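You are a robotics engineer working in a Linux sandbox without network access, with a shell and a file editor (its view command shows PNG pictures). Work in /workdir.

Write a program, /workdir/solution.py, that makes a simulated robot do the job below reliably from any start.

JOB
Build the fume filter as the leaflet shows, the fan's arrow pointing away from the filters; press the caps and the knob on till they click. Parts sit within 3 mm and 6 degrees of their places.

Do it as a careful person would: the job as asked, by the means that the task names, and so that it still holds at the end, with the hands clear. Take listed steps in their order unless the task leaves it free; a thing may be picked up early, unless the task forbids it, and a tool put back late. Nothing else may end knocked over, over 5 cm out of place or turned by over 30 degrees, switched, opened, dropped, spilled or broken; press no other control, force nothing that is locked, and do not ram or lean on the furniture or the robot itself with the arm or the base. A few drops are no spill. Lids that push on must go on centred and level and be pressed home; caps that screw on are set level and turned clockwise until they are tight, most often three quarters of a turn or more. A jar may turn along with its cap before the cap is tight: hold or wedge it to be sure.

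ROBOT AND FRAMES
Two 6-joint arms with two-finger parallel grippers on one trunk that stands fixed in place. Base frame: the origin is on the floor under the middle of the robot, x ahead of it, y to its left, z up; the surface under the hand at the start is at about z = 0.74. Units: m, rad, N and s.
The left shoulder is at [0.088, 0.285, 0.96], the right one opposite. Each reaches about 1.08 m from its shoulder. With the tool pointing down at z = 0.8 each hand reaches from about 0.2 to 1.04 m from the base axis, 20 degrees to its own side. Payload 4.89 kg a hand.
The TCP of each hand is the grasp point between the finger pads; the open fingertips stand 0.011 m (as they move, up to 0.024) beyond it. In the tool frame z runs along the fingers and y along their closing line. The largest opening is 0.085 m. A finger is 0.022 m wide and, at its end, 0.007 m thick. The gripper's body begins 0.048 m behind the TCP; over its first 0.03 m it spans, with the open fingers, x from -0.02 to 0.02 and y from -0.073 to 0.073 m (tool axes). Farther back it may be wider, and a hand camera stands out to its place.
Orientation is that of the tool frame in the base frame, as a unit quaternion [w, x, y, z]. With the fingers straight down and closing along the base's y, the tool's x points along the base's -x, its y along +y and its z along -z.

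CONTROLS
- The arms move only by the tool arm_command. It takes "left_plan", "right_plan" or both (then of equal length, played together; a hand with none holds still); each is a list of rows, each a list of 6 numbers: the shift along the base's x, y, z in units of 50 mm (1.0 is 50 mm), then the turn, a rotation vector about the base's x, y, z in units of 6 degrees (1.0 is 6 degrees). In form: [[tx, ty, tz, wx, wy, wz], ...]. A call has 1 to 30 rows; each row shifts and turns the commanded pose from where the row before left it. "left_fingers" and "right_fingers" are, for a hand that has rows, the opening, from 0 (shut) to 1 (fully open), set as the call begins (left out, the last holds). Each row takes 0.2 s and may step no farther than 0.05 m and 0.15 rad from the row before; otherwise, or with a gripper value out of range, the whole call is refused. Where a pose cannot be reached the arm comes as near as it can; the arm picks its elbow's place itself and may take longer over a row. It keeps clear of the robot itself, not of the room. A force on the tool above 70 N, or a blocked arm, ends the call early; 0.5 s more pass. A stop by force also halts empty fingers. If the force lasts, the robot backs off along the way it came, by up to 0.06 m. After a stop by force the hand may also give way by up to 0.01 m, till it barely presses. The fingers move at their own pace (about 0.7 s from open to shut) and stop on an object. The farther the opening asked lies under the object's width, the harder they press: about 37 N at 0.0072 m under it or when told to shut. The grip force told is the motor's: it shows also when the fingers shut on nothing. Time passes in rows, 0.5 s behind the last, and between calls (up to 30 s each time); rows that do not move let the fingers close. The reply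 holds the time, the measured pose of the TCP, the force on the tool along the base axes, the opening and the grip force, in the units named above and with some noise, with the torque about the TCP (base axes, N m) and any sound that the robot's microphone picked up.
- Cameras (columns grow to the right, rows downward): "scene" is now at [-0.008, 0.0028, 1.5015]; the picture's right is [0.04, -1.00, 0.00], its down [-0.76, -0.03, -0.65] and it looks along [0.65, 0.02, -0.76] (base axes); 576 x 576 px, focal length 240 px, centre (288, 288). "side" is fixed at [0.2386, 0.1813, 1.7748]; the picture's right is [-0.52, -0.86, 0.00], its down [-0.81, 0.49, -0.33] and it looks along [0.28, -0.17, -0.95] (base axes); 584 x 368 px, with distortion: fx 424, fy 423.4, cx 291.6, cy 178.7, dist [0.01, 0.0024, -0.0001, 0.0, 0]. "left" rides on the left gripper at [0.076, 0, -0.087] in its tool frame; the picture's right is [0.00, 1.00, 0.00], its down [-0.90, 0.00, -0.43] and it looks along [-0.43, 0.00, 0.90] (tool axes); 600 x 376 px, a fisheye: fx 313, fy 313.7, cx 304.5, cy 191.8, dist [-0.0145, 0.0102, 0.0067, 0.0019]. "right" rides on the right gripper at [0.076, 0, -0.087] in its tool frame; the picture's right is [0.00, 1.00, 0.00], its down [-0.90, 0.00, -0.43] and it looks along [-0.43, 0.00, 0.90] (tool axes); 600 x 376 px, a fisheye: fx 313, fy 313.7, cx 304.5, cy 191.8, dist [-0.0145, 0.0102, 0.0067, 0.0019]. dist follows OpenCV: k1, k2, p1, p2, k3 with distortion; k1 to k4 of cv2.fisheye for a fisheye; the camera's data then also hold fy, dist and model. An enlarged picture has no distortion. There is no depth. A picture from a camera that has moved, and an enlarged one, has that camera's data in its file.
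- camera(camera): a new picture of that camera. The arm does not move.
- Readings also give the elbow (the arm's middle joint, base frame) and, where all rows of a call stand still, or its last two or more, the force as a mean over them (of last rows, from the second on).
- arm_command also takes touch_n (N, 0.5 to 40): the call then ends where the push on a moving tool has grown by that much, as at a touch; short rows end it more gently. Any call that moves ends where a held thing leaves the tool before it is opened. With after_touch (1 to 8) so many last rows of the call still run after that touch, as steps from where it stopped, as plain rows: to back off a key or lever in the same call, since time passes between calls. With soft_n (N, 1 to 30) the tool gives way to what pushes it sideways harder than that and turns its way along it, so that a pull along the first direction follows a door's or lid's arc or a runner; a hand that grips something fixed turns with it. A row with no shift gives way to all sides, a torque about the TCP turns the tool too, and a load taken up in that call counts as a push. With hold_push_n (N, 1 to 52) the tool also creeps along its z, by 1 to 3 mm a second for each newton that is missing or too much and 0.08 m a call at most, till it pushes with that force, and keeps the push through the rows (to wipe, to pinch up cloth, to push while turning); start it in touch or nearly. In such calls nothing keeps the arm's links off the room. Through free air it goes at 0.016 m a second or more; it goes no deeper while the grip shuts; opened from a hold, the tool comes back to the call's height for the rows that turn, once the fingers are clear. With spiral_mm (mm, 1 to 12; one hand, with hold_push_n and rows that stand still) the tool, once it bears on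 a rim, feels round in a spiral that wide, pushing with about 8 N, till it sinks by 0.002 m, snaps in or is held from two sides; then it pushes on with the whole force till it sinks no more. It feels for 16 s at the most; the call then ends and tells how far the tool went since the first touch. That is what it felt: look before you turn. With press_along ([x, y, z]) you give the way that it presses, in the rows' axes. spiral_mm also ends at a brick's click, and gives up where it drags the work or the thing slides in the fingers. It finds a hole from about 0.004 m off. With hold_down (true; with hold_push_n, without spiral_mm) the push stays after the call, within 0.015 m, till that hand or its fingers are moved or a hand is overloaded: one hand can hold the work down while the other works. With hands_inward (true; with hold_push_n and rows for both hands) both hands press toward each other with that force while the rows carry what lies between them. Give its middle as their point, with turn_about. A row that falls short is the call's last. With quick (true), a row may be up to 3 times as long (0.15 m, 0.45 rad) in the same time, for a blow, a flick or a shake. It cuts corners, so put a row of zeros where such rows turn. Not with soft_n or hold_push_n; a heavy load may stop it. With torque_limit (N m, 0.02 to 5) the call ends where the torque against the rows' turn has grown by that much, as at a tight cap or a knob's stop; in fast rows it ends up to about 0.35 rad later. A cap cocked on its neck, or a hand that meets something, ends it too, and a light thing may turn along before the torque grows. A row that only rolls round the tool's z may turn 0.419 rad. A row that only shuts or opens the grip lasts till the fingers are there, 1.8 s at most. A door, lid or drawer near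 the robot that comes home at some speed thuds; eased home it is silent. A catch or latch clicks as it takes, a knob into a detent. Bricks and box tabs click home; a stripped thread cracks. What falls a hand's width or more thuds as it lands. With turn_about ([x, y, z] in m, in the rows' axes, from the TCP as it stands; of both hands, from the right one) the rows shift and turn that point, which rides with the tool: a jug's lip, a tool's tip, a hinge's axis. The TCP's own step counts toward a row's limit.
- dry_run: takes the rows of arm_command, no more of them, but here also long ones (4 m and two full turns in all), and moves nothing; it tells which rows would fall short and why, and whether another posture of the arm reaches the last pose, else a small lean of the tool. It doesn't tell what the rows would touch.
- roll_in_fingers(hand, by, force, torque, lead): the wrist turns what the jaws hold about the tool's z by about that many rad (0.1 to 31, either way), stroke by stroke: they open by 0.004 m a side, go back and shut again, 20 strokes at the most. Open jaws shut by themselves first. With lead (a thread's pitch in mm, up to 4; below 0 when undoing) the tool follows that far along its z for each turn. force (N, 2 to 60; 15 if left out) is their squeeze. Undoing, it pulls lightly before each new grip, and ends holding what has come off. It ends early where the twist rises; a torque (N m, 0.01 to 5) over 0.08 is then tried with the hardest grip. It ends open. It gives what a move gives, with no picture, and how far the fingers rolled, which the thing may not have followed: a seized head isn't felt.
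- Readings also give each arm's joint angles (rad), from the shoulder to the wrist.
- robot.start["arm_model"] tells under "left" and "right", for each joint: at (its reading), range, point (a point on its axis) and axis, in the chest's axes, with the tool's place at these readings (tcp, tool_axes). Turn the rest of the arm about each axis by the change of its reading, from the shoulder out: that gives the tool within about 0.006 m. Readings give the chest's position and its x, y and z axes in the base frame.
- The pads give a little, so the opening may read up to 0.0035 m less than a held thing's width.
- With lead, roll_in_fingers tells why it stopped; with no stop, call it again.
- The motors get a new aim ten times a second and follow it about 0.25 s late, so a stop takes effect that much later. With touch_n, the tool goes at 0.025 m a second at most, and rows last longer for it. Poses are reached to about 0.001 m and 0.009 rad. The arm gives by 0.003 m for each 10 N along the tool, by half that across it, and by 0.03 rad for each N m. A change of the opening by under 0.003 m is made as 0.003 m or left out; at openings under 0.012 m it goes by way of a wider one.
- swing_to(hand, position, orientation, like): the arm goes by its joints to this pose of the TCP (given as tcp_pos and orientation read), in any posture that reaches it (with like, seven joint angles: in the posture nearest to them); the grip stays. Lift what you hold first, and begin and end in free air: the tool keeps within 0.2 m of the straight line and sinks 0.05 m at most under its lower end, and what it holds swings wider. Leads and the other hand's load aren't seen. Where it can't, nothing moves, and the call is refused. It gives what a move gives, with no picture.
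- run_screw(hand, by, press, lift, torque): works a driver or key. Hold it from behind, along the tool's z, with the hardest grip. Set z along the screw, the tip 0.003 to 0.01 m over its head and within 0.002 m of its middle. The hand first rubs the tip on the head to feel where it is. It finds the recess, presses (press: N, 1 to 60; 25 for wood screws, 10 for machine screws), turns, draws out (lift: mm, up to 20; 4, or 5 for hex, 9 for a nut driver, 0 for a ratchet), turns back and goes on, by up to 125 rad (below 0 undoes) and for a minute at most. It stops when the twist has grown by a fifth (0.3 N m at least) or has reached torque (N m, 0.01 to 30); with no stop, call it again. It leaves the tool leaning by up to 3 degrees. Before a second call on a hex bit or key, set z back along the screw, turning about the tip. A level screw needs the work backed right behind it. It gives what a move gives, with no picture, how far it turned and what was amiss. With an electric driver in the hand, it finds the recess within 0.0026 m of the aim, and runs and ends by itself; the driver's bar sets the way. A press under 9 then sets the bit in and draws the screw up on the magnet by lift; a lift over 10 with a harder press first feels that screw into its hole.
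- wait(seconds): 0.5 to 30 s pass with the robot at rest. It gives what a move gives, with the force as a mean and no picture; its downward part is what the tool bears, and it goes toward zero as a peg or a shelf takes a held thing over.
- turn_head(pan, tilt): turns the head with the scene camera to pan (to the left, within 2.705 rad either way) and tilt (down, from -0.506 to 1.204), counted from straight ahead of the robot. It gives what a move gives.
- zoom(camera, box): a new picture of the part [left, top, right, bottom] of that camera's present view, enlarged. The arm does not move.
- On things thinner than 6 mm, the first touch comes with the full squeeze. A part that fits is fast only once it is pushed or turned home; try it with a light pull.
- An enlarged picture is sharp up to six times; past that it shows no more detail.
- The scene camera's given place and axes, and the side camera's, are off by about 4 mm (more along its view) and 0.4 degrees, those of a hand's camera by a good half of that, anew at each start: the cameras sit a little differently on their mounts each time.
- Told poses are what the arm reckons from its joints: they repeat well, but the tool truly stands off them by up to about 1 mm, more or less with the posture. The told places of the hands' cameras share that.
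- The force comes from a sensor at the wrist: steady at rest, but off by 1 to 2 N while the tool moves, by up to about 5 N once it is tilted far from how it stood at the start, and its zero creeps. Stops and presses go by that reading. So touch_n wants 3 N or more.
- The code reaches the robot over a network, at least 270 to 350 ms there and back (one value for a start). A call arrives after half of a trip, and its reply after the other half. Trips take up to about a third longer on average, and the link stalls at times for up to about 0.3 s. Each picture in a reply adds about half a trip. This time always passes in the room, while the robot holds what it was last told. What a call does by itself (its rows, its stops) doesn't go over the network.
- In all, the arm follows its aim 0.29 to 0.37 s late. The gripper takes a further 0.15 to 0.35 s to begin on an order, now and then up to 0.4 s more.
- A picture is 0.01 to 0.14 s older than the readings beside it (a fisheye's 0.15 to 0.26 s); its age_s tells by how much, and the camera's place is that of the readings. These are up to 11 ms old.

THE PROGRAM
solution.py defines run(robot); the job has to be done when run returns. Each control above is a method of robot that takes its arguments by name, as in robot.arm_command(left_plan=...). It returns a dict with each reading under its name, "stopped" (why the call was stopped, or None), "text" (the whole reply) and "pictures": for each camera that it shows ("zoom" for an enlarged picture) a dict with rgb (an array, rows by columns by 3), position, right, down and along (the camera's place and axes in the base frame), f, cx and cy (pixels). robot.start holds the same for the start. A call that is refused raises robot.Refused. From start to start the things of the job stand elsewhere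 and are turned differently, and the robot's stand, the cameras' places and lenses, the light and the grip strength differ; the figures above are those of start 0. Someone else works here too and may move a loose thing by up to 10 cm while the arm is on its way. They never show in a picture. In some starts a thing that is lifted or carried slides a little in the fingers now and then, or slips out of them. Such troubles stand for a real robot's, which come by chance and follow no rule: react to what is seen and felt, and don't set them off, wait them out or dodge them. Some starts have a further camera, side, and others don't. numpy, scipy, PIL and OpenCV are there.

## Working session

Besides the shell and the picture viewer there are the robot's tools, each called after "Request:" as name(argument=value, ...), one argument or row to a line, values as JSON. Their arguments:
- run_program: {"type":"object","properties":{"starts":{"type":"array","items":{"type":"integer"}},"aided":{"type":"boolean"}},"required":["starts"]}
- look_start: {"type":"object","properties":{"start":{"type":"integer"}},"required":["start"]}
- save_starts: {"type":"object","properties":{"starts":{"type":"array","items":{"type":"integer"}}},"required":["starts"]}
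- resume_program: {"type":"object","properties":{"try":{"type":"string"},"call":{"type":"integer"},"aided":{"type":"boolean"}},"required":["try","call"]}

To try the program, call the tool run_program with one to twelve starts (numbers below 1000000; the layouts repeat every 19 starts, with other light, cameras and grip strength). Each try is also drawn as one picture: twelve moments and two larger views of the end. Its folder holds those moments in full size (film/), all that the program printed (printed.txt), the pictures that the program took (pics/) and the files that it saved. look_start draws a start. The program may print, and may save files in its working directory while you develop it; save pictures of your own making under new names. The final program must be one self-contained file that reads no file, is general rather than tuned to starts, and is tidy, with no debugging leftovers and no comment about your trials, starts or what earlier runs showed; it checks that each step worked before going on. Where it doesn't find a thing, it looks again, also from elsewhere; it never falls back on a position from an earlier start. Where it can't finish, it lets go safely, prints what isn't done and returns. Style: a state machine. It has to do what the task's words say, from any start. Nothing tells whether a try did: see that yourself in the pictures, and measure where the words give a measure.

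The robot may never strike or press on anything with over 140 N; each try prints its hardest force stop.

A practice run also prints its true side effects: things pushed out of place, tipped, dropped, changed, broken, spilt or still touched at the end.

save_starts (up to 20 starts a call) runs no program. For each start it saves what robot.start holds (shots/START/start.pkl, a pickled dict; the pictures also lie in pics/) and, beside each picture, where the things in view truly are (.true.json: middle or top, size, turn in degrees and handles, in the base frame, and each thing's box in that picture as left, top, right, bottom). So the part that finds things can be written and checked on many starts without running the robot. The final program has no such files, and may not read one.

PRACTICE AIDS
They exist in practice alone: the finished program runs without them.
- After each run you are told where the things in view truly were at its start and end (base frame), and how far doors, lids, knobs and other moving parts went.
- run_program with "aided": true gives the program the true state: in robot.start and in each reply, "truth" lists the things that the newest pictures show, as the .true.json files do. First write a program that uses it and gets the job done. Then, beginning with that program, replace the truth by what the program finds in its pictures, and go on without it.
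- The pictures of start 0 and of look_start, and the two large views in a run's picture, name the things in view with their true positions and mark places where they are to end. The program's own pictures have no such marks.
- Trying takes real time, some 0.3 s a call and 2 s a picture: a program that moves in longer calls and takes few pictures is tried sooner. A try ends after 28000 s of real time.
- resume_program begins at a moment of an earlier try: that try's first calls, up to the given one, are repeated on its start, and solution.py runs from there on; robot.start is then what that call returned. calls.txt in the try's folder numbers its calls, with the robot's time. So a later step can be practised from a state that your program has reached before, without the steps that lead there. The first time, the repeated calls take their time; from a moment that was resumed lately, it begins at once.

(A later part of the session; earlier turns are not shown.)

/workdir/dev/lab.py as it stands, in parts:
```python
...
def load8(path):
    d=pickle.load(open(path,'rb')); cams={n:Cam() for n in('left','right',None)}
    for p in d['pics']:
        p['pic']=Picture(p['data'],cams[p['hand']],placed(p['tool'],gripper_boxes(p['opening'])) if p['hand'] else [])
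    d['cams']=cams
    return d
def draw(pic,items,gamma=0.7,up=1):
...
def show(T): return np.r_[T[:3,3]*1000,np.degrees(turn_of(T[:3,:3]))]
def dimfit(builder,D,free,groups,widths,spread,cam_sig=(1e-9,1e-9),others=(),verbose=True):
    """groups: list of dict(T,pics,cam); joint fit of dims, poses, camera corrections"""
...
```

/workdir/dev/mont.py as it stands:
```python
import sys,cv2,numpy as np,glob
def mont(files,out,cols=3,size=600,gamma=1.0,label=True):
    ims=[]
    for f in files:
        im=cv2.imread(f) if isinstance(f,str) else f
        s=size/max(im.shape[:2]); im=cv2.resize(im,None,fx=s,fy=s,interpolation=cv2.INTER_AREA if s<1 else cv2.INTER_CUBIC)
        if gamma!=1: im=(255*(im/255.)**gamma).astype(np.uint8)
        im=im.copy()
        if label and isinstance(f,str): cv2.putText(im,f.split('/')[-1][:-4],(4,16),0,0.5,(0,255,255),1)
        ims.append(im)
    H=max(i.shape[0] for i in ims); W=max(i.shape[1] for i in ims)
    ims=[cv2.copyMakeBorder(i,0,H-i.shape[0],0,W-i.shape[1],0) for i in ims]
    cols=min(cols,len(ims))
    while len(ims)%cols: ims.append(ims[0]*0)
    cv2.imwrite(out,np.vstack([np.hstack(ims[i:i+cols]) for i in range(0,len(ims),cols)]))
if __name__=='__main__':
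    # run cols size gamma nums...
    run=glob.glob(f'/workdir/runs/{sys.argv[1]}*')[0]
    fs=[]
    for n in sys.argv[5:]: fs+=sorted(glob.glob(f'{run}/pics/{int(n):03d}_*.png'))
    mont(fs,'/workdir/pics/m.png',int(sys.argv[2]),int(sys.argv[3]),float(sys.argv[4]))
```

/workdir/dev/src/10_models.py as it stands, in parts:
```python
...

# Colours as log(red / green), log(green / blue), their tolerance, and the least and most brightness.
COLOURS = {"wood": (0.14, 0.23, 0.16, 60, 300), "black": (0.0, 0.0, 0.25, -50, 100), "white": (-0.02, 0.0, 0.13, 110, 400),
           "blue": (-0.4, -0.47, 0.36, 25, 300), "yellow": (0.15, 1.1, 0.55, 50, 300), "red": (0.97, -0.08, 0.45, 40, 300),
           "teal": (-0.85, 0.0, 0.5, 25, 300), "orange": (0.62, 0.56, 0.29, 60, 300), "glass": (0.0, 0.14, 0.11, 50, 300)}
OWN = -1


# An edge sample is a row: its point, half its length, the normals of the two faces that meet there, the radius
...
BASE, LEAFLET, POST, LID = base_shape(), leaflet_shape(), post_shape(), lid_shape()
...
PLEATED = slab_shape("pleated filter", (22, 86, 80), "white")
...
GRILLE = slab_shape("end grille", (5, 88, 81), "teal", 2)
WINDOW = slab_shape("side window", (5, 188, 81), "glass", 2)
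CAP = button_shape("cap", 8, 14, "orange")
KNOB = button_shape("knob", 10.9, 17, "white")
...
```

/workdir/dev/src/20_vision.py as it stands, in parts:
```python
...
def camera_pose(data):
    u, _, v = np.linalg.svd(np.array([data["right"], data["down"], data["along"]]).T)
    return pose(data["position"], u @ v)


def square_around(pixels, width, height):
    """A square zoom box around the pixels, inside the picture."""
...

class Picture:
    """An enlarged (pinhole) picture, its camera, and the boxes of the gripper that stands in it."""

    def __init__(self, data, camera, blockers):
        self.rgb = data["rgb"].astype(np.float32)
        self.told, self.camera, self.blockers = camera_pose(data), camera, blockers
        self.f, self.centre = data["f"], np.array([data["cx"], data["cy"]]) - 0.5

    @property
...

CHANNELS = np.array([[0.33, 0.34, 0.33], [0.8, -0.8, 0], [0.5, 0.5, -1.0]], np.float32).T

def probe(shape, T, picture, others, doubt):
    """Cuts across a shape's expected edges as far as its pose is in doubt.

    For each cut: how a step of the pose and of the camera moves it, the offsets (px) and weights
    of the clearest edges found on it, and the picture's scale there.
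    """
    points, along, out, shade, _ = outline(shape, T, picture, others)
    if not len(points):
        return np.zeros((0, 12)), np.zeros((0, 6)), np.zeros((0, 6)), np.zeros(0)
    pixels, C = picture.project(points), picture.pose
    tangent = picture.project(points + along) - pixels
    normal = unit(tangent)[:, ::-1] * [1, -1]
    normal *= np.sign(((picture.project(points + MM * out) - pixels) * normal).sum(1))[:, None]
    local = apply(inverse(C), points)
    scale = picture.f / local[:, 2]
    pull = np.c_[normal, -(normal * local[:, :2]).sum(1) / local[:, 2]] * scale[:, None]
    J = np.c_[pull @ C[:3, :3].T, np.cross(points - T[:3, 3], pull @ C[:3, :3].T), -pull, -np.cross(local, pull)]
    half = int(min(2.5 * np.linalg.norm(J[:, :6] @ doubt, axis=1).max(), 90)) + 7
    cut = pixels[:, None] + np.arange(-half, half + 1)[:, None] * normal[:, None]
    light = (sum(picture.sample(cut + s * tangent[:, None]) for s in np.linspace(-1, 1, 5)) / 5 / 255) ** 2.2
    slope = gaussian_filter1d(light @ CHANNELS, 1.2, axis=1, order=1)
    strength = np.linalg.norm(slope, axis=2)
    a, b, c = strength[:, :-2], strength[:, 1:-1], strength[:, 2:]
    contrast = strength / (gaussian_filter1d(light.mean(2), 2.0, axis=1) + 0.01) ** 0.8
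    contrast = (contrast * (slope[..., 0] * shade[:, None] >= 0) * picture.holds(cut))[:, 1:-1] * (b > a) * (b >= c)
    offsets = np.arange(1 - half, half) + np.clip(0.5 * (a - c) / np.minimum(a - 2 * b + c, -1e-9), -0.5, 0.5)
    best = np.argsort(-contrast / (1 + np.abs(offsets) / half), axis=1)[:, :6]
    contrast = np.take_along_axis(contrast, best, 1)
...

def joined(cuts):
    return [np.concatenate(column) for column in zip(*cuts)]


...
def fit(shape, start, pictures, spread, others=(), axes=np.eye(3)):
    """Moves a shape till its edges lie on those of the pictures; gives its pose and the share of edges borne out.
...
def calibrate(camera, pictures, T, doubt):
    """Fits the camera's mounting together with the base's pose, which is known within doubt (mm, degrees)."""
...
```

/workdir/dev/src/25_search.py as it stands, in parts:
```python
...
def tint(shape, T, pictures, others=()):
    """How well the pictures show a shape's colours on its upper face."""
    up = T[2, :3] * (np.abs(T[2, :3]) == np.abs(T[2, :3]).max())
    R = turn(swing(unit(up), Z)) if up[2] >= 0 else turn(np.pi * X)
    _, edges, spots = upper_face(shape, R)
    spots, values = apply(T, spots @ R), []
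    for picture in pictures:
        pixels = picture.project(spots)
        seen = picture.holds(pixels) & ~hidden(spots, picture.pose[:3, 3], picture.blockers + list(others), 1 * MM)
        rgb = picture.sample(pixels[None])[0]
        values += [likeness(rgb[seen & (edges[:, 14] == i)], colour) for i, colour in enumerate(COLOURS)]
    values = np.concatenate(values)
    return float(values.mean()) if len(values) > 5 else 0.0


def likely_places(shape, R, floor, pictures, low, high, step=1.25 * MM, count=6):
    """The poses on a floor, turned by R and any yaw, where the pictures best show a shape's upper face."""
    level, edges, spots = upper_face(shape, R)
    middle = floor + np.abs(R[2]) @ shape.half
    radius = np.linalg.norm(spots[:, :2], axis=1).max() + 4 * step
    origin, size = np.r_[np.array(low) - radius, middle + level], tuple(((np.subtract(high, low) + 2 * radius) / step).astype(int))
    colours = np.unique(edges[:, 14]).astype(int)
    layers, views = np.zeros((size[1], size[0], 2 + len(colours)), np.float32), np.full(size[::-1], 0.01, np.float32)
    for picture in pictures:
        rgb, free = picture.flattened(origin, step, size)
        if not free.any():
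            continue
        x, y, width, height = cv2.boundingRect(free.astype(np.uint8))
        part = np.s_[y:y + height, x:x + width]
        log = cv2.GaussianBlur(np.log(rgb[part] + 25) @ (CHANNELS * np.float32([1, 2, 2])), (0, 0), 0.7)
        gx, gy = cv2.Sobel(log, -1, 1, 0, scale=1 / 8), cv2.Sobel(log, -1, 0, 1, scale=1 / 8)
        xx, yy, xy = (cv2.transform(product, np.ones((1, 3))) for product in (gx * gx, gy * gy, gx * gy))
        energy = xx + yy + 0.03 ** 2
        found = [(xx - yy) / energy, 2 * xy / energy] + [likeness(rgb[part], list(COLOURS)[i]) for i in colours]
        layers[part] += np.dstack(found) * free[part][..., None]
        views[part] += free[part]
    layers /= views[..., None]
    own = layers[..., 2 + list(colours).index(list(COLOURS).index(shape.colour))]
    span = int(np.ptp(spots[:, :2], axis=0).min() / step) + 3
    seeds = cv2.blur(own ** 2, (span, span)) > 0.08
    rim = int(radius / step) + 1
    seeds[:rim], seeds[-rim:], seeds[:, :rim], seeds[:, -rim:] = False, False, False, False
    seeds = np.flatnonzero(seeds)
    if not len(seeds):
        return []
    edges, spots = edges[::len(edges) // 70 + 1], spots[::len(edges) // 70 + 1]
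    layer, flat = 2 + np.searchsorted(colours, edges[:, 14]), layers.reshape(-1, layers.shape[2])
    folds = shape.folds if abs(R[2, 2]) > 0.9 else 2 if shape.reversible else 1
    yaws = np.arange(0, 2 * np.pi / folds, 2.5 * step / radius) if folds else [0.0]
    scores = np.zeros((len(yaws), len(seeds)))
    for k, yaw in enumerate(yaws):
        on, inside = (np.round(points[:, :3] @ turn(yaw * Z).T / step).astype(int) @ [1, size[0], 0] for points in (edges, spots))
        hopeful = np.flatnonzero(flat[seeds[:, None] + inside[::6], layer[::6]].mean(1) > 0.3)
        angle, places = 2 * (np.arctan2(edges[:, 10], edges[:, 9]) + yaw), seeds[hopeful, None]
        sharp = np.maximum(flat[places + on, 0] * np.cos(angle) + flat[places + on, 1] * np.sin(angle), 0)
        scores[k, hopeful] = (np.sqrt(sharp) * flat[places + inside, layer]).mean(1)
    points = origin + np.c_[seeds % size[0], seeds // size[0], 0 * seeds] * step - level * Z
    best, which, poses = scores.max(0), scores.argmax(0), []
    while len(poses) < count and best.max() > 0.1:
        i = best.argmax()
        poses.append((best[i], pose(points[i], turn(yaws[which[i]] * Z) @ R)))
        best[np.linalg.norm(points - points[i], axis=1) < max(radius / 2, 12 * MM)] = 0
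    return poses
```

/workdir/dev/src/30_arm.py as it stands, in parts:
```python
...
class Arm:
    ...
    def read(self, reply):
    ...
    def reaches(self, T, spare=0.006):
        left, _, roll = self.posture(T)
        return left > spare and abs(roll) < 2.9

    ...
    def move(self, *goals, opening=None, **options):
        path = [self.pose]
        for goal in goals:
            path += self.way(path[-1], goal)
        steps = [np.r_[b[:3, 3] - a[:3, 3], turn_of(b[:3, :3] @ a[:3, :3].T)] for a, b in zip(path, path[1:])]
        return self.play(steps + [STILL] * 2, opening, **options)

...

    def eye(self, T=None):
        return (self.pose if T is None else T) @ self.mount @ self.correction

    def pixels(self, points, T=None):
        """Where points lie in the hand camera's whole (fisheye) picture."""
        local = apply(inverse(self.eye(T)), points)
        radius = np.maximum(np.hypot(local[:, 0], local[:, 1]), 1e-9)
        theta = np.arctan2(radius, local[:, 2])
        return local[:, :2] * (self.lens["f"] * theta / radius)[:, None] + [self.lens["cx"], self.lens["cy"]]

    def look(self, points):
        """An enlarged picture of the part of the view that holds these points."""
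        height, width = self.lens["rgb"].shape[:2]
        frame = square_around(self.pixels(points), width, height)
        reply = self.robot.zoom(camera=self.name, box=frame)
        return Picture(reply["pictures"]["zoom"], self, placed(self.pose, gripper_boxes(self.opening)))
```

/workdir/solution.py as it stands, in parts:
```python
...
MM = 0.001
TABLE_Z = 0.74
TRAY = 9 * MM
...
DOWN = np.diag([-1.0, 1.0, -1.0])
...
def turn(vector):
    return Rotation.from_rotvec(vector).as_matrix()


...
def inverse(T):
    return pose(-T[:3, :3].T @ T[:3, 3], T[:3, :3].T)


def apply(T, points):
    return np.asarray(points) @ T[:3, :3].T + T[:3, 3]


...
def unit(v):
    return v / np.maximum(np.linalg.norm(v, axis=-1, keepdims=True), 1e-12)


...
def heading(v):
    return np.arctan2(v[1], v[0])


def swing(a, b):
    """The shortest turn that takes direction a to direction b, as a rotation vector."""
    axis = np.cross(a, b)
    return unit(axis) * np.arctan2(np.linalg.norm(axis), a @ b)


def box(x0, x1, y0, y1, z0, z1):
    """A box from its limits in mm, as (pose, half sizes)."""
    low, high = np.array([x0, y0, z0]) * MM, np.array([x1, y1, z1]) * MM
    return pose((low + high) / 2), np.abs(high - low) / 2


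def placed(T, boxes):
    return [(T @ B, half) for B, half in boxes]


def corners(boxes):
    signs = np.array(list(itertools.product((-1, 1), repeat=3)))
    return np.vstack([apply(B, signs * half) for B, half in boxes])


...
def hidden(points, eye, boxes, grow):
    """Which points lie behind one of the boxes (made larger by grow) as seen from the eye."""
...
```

View /workdir/pics/m.png

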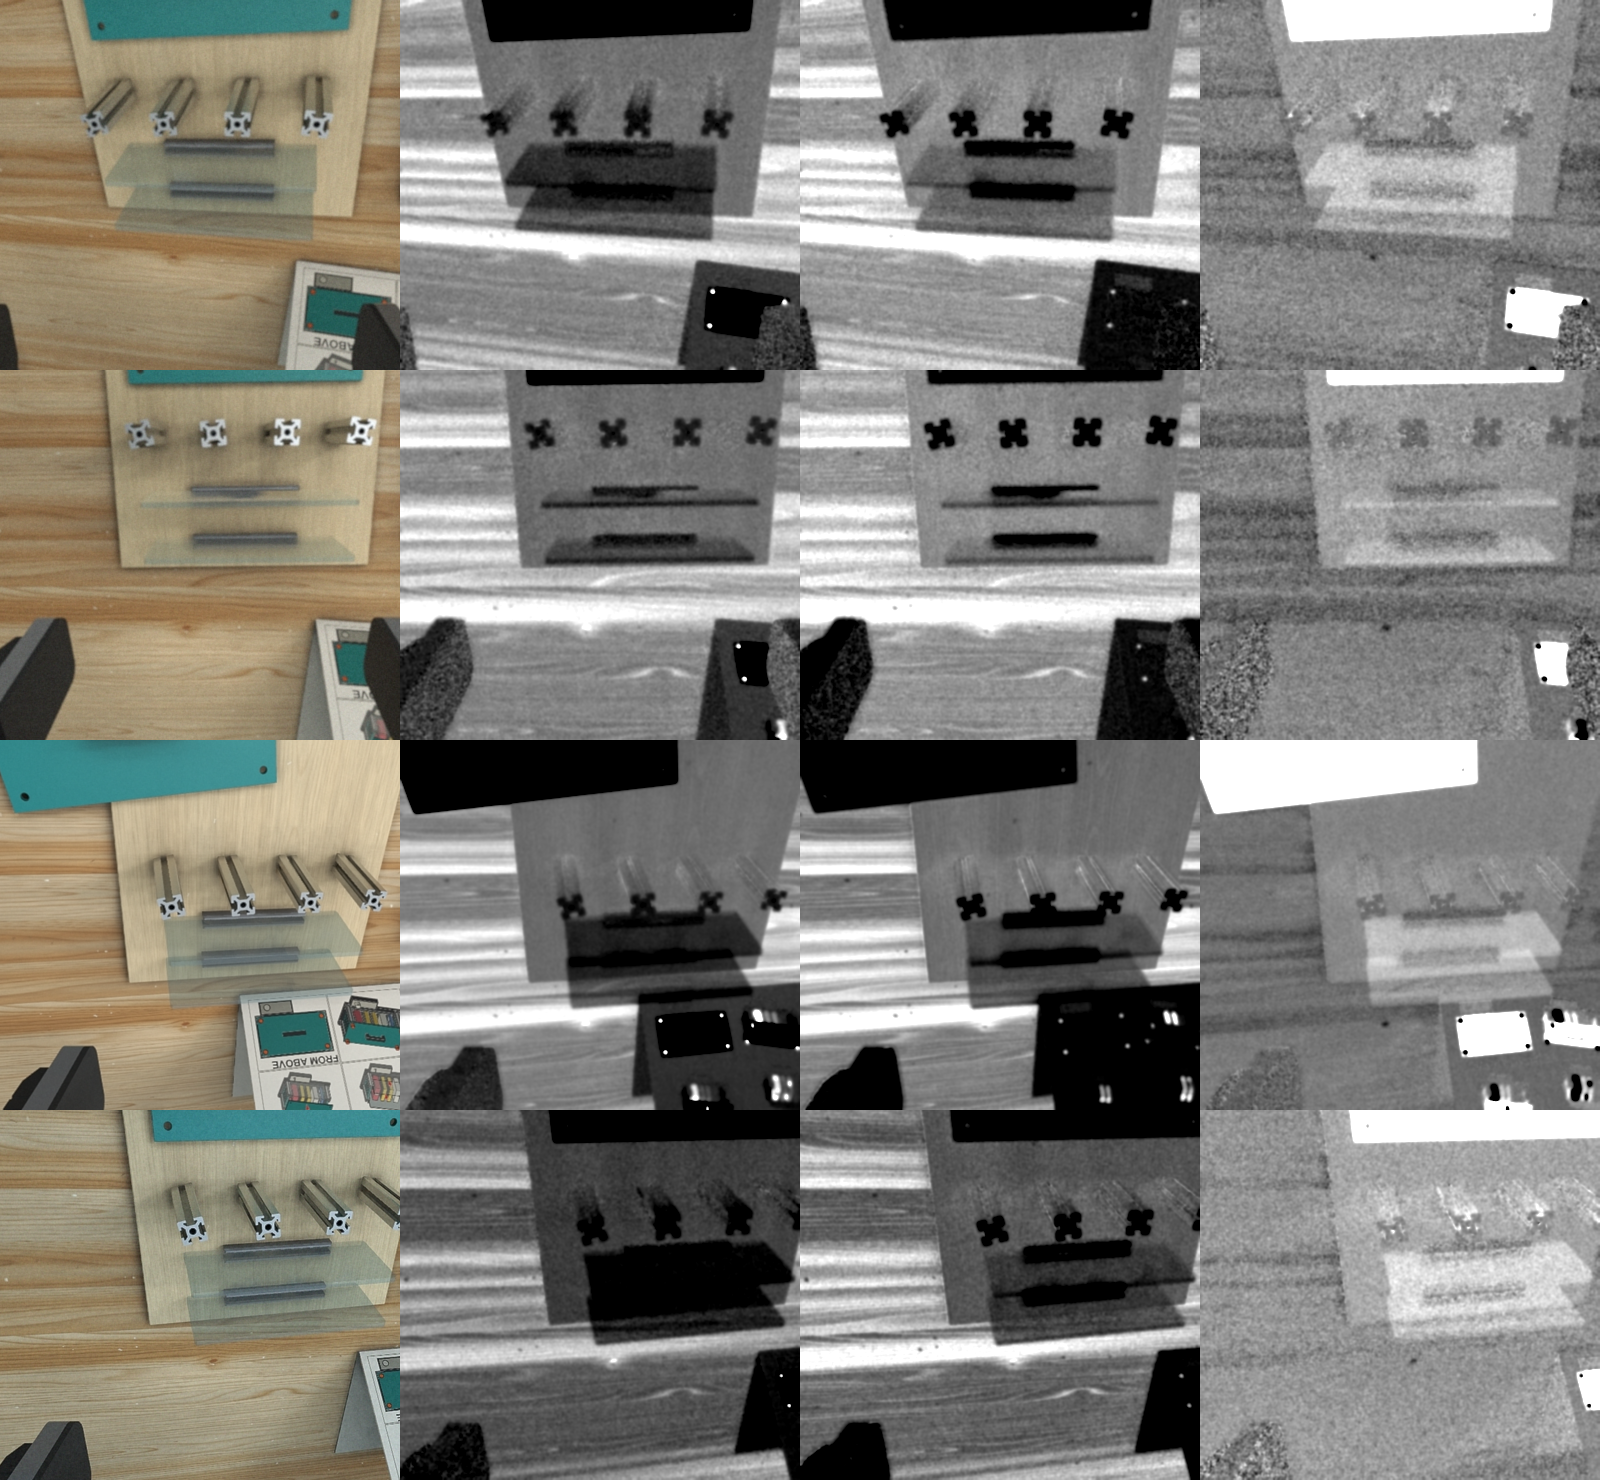

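```bash
cd /workdir/dev; python3 - <<'E'
s=open('src/10_models.py').read()
a=s.index('# Colours as'); b=s.index('OWN = -1')
s=s[:a]+'''# Colours as log(red / green), log(green / blue), their tolerance, and the least and most brightness.
COLOURS = {"wood": (0.14, 0.23, 0.16, 60, 300), "black": (0.0, 0.0, 0.25, -50, 100),
           "white": (-0.02, 0.0, 0.13, 110, 400), "glass": (-0.03, 0.12, 0.25, 40, 300),
           "blue": (-0.4, -0.47, 0.36, 25, 300), "yellow": (0.15, 1.1, 0.55, 50, 300),
           "red": (0.97, -0.08, 0.45, 40, 300), "teal": (-0.85, 0.0, 0.5, 25, 300),
           "orange": (0.62, 0.56, 0.29, 60, 300)}
'''+s[b:]
open('src/10_models.py','w').write(s)

s=open('src/20_vision.py').read()
a=s.index('class Picture'); b=s.index('CHANNELS =')
s=s[:a]+'''def chroma(rgb):
    log = np.log(rgb + 10)
    return log[..., 0] - log[..., 1], log[..., 1] - log[..., 2]


class Picture:
    """An enlarged (pinhole) picture, its camera, and the boxes of the gripper that stands in it."""

    def __init__(self, data, camera, blockers):
        self.rgb = data["rgb"].astype(np.float32)
        self.told, self.camera, self.blockers = camera_pose(data), camera, blockers
        self.f, self.centre = data["f"], np.array([data["cx"], data["cy"]]) - 0.5
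        small = cv2.resize(self.rgb, (60, 60), interpolation=cv2.INTER_AREA)
        u, v = chroma(small[self.likeness(small, "wood") > 0.3])
        self.green = np.percentile(0.7 * v - u, 40) if len(u) > 100 else 0.02

    @property
    def pose(self):
        return self.told @ self.camera.correction

    def project(self, points):
        local = apply(inverse(self.pose), points)
        return self.f * local[..., :2] / np.maximum(local[..., 2:], 1e-3) + self.centre

    def holds(self, pixels, border=3):
        return ((pixels > border) & (pixels < np.array(self.rgb.shape[1::-1]) - 1 - border)).all(-1)

    def shows(self, points, others=()):
        seen = self.holds(self.project(points), 8)
        seen[seen] = ~hidden(points[seen], self.pose[:3, 3], self.blockers + list(others), 1 * MM)
        return seen

    def sample(self, pixels):
        return cv2.remap(self.rgb, pixels.astype(np.float32), None, cv2.INTER_LINEAR, borderMode=cv2.BORDER_REPLICATE)

    def likeness(self, rgb, colour):
        """From 0 to 1, how well pixels have a colour. Glass is known by being greener than the wood."""
        u0, v0, tolerance, darkest, brightest = COLOURS[colour]
        (u, v), level = chroma(rgb), np.maximum(np.maximum(rgb[..., 0], rgb[..., 1]), rgb[..., 2])
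        off = ((u - u0) ** 2 + (v - v0) ** 2) / tolerance ** 2
        like = np.clip(np.minimum(level - darkest, brightest - level) / 30 + 0.5, 0, 1) / (1 + off * off)
        return like * np.clip((0.7 * v - u - self.green - 0.015) / 0.045, 0, 1) if colour == "glass" else like

    def flattened(self, origin, step, size, others):
        """The picture laid on a level grid that begins at origin, and where on the grid it has a free view."""
        C, side = self.pose, len(self.rgb)
        K = np.array([[self.f, 0, self.centre[0]], [0, self.f, self.centre[1]], [0, 0, 1]])
        H = K @ C[:3, :3].T @ np.c_[step * X, step * Y, origin - C[:3, 3]]
        grid = np.mgrid[3:side:6, 3:side:6][::-1].reshape(2, -1).T
        rays = unit(np.c_[grid, np.ones(len(grid))] @ np.linalg.inv(K).T @ C[:3, :3].T)
        points = C[:3, 3] + rays * (origin[2] - C[2, 3]) / np.minimum(rays[:, 2:], -0.1)
        free = ~hidden(points, C[:3, 3], self.blockers + list(others), 0) & (rays[:, 2] < -0.35)
        free = cv2.resize(free.reshape(side // 6, -1).astype(np.float32), (side, side))
        rgb, free = (cv2.warpPerspective(layer, H, size, flags=cv2.INTER_LINEAR | cv2.WARP_INVERSE_MAP)
                     for layer in (self.rgb, free))
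        return rgb, cv2.erode(free, np.ones((3, 3))) > 0.9


def outline(shape, T, picture, others=()):
    """The edges of a shape that the picture should show: points, half lengths, outward directions, which are rims."""
    R, eye, edges = T[:3, :3], picture.pose[:3, 3], shape.edges
    points, along, face, other = apply(T, edges[:, :3]), edges[:, 3:6] @ R.T, edges[:, 6:9] @ R.T, edges[:, 9:12] @ R.T
    ray = unit(points - eye)
    a, b = -(face * ray).sum(1), -(other * ray).sum(1)
    out = unit(np.cross(along, ray))
    out *= np.where((out * (other - 0.01 * face)).sum(1) < 0, -1, 1)[:, None]
    points, marked = points + edges[:, 12:13] * out, edges[:, 13] != 0
    keep = np.where(marked, a > 0.1, (a * b < 0) | (edges[:, 12] == 0) & (np.minimum(a, b) > 0.12))
    keep &= np.abs((unit(along) * ray).sum(1)) < 0.985
    keep[keep] = picture.shows(points[keep], others)
    keep[keep] = ~hidden(points[keep], eye, placed(T, shape.boxes), -0.3 * MM)
    return points[keep], along[keep], out[keep], ((a * b < 0) & ~marked)[keep], keep


'''+s[b:]
s=s.replace('''    points, along, out, shade, _ = outline(shape, T, picture, others)
''','''    points, along, out, rim, keep = outline(shape, T, picture, others)
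''')
a=s.index('    light = (sum('); b=s.index('def joined')
s=s[:a]+'''    rgb = sum(picture.sample(cut + s * tangent[:, None]) for s in np.linspace(-1, 1, 5)) / 5
    light = (rgb / 255) ** 2.2
    slope = gaussian_filter1d(light @ CHANNELS, 1.2, axis=1, order=1)
    strength = np.linalg.norm(slope, axis=2)
    a, b, c = strength[:, :-2], strength[:, 1:-1], strength[:, 2:]
    contrast = strength / (gaussian_filter1d(light.mean(2), 2.0, axis=1) + 0.01) ** 0.8
    contrast *= (slope[..., 0] * shape.edges[keep, 13:14] >= 0) * picture.holds(cut)
    contrast = contrast[:, 1:-1] * (b > a) * (b >= c)
    like = picture.likeness(gaussian_filter1d(rgb, 1.0, axis=1), shape.colour)
    like = np.pad(like, ((0, 0), (3, 3)), "edge")
    leaving = 0.2 + np.maximum(like[:, :-8] - like[:, 8:], 0) * rim[:, None]
    offsets = np.arange(1 - half, half) + np.clip(0.5 * (a - c) / np.minimum(a - 2 * b + c, -1e-9), -0.5, 0.5)
    merit = contrast ** 0.3 * leaving ** 0.6
    best = np.argsort(-merit / (1 + 0.3 * np.abs(offsets) / half), axis=1)[:, :6]
    weights = (1 - 1 / (1 + (contrast / shape.faint) ** 2)) * merit / (merit.max(1, keepdims=True) + 1e-9)
    return J, np.take_along_axis(offsets, best, 1), np.take_along_axis(weights, best, 1), scale


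'''+s[b:]
s=s.replace('shape.faint','0.025')
open('src/20_vision.py','w').write(s)

s=open('src/25_search.py').read()
s=s.replace('''        pixels = picture.project(spots)
        seen = picture.holds(pixels) & ~hidden(spots, picture.pose[:3, 3], picture.blockers + list(others), 1 * MM)
        rgb = picture.sample(pixels[None])[0]
        values += [likeness(''','''        seen, rgb = picture.shows(spots, others), picture.sample(picture.project(spots)[None])[0]
        values += [picture.likeness(''')
s=s.replace('low, high, step=1.25 * MM, count=6):','low, high, others=(), count=6):')
s=s.replace('''    radius = np.linalg.norm(spots[:, :2], axis=1).max() + 4 * step
''','''    step = (2.5 if np.ptp(spots[:, :2], axis=0).prod() > 0.01 or shape is LEAFLET else 1.25) * MM
    radius = np.linalg.norm(spots[:, :2], axis=1).max() + 6 * step
''')
s=s.replace('picture.flattened(origin, step, size)','picture.flattened(origin, step, size, others)')
s=s.replace('''        found = [(xx - yy) / energy, 2 * xy / energy] + [likeness(rgb[part], list(COLOURS)[i]) for i in colours]''','''        smooth = cv2.GaussianBlur(rgb[part], (0, 0), 0.6)
        found = [(xx - yy) / energy, 2 * xy / energy] + [picture.likeness(smooth, list(COLOURS)[i]) for i in colours]''')
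s=s.replace('''        on, inside = (np.round(points[:, :3] @ turn(yaw * Z).T / step).astype(int) @ [1, size[0], 0] for points in (edges, spots))
''','''        on, inside, outside = (np.round(points @ turn(yaw * Z).T / step).astype(int) @ [1, size[0], 0]
                               for points in (edges[:, :3], spots, edges[:, :3] + 2.5 * step * edges[:, 9:12]))
''')
s=s.replace('''(np.sqrt(sharp) * flat[places + inside, layer]).mean(1)''','''(np.sqrt(sharp) * flat[places + inside, layer] * (1 - 0.7 * flat[places + outside, layer] ** 2)).mean(1)''')
s=s.replace('2.5 * step / radius','2.2 * step / radius')
open('src/25_search.py','w').write(s)

s=open('src/30_arm.py').read()
s=s.replace('''    def eye(self''','''    def facing(self, target, eye):
        """A tool pose near eye in which the camera looks at the target, with the tool as upright as can be."""
        for _ in range(40):
            options = []
            for yaw in np.radians(np.arange(-120, 121, 15)):
                R = turn(yaw * Z) @ DOWN
                lean = swing(R @ self.mount[:3, :3] @ unit(Z - 0.1 * Y), unit(target - eye))
                T = pose(eye - turn(lean) @ R @ self.mount[:3, 3], turn(lean) @ R)
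                if self.reaches(T, 0.02):
                    options.append((np.linalg.norm(lean) + 0.12 * abs(yaw), T))
            if options:
                return min(options, key=lambda option: option[0])[1]
            eye = eye + 0.015 * unit((self.shoulder - eye) * [1, 1, 0])
        return self.pose

    def eye(self''')
s=s.replace('''    def look(self, points):
        """An enlarged picture of the part of the view that holds these points."""
        height, width = self.lens["rgb"].shape[:2]
        frame = square_around(self.pixels(points), width, height)
''','''    def look(self, points):
        """An enlarged picture of the part of the view that holds these points."""
        height, width = self.lens["rgb"].shape[:2]
        frame = square_around(self.pixels(np.asarray(points)), width, height)
''')
open('src/30_arm.py','w').write(s)
E
cat > collect3.py <<'E'

import pickle
def run(robot):
    A={n:Arm(robot,n) for n in('left','right')}
    class Cam: correction=np.eye(4)
    out=[]
    def keep(tag,arm,pts):
        h,w=arm.lens['rgb'].shape[:2]
        r=robot.zoom(camera=arm.name,box=square_around(arm.pixels(pts),w,h))
        out.append(dict(tag=tag,hand=arm.name,data=r['pictures']['zoom'],tool=arm.pose,opening=arm.opening))
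    park={n:pose([0.42,0.55*x.side,1.15],DOWN) for n,x in A.items()}
    for n,x in A.items(): x.move(park[n])
    robot.turn_head(pan=0,tilt=0.8)
    out.append(dict(tag='scene',hand=None,data=robot.zoom(camera='scene',box=[168,158,408,398])['pictures']['zoom']))
    pic=Picture(out[0]['data'],Cam,[])
    B=likely_places(BASE,np.eye(3),TABLE_Z,[pic],(.4,-.4),(1.1,.4))[0][1]
    B,_=fit(BASE,B,[pic],(5,5,.1,.1,.1,3)); c=B[:3,3]
    bp=apply(B,corners([box(-120,120,-114,70,0,30)]))
    for n,x in A.items():
        p=np.array([c[0],c[1],0.98]); back=unit((x.shoulder-p)*[1,1,0])
        while not x.reaches(pose(p,DOWN),0.03): p=p+0.01*back
        h0=heading(-back); side=np.cross(Z,back)
        for yaw,d in ((-1.7,0),(0,0.1*side+0.04*back),(0,-0.1*side+0.04*back),(0,0),(1.7,0)):
            x.move(pose(p+d,turn((h0+yaw)*Z)@DOWN)); keep('roll',x,bp)
        mid=c+[-0.02,0.31*x.side,0.04]
        for d in ([-0.16,-0.17*x.side,0.4],[0.0,0,0.42],[-0.16,0.17*x.side,0.4]):
            x.move(x.facing(mid,mid+d)); keep('survey',x,mid+0.25*np.array([X,-X,Y,-Y]))
        x.move(park[n])
    pickle.dump(dict(pics=out,B=B),open('data.pkl','wb'))
E
cd ..; cat dev/src/[0-3]*.py dev/collect3.py > solution.py; cd dev
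sed -i 's/(.4,-.4),(1.1,.4),2.5\*MM,3)/(.4,-.4),(1.1,.4),count=3)/' /tmp/a.py; cat > /tmp/a.py <<'E'
from lab import *
import time
for s in (0,1):
    d=load8(f'/workdir/runs/008_start{s}/data.pkl'); print('== start',s)
    sc=[d['pics'][0]['pic']]
    B=likely_places(BASE,np.eye(3),TABLE_Z,sc,(.4,-.4),(1.1,.4))[0][1]
    a,L=likely_places(LEAFLET,np.eye(3),TABLE_Z,sc,B[:2,3]+[.08,-.18],B[:2,3]+[.3,.18])[0]; print(a,show(L))
    for h in('left','right'): calibrate(d['cams'][h],[p['pic'] for p in d['pics'] if p['hand']==h and p['tag'] in('roll','shift')],B,(20,20,.01,.01,.01,5))
    P=[p['pic'] for p in d['pics'] if p['tag']=='survey']; O=placed(L,LEAFLET.boxes)
    for sh in (POST,PLEATED,GRILLE,WINDOW,LID,CAP,KNOB):
        t=time.time(); c=[]
        for fl in (0,TRAY): c+=likely_places(sh,np.eye(3),TABLE_Z+fl,P,(.35,-.6),(1.05,.6),O)
        c.sort(key=lambda x:-x[0]); t=time.time()-t; o=[]; kept=[]
        for a,T in c[:8]:
            if any(np.linalg.norm(T[:3,3]-k)<.015 for k in kept): continue
            kept.append(T[:3,3]); T,sup=fit(sh,T,P,(2,2,3,1,1,5)); o.append(f'{a:.2f}/{sup:.2f}/{tint(sh,T,P):.2f}'+(str(show(T)[[0,1,2,5]].round()) if sh is WINDOW else ''))
        print(f'{sh.name:16s}',round(t,1),*o)
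E
./py /tmp/a.py
```

```text
== start 0
0.6498007481092968 [803.93  21.43 740.     0.     0.    -3.6 ]
post             1.6 0.73/0.72/0.93 0.70/0.68/0.96 0.61/0.63/0.98 0.60/0.68/0.91 0.23/0.22/0.42 0.21/0.25/0.75
pleated filter   4.1 0.41/0.37/0.89 0.35/0.26/0.55 0.34/0.30/0.79 0.33/0.42/0.88 0.33/0.30/0.38 0.32/0.29/0.66 0.32/0.25/0.77 0.30/0.25/0.57
end grille       2.1 0.80/0.71/0.99 0.79/0.74/0.99 0.53/0.40/0.74 0.51/0.44/0.69 0.50/0.33/0.93
side window      3.0 0.58/0.61/0.13[ 405. -293.  796.    1.] 0.51/0.64/0.07[ 404. -239.  795.    1.] 0.45/0.37/0.14[ 405. -339.  784.    1.] 0.45/0.56/0.68[ 636. -271.  792.    1.] 0.42/0.47/0.46[ 688. -269.  787. -179.]
lid              0.8 0.68/0.85/0.88 0.31/0.33/0.44 0.29/0.32/0.45 0.18/0.27/0.38
cap              0.4 0.90/0.50/0.96 0.88/0.65/0.97 0.84/0.57/0.94 0.81/0.50/0.89
knob             0.5 0.93/0.50/0.99 0.40/0.25/0.99 0.39/0.41/0.72 0.38/0.24/1.00 0.38/0.39/0.77
== start 1
0.6871002304964237 [901.43 -11.07 740.     0.     0.     0.  ]
post             3.4 0.78/0.70/0.99 0.69/0.70/0.99 0.61/0.70/0.99 0.60/0.66/0.99 0.22/0.21/0.37 0.21/0.28/0.51
pleated filter   11.7 0.70/0.72/0.88 0.38/0.36/0.67 0.38/0.31/0.55 0.37/0.30/0.97 0.37/0.30/0.67 0.37/0.34/0.77
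end grille       2.2 0.74/0.74/0.98 0.72/0.71/0.99 0.50/0.38/0.75 0.49/0.36/0.67 0.45/0.38/0.71
side window      3.9 0.44/0.52/0.88[ 787. -213.  790.    0.] 0.33/0.36/0.63[ 833. -192.  787. -180.] 0.31/0.55/0.34[ 837. -213.  789.    0.] 0.30/0.33/0.62[ 833. -241.  787. -180.] 0.29/0.31/0.58[ 787. -157.  790. -180.] 0.27/0.30/0.63[ 787. -263.  790.    0.] 0.27/0.37/0.10[ 928. -125.  785.  179.]
lid              0.9 0.69/0.85/0.87 0.33/0.40/0.59 0.32/0.35/0.47 0.18/0.21/0.37
cap              0.4 0.83/0.58/0.89 0.79/0.56/0.83 0.40/0.44/0.48
knob             0.7 0.66/0.50/0.87 0.40/0.31/0.99 0.40/0.26/0.99 0.39/0.24/1.00 0.39/0.32/1.00
```

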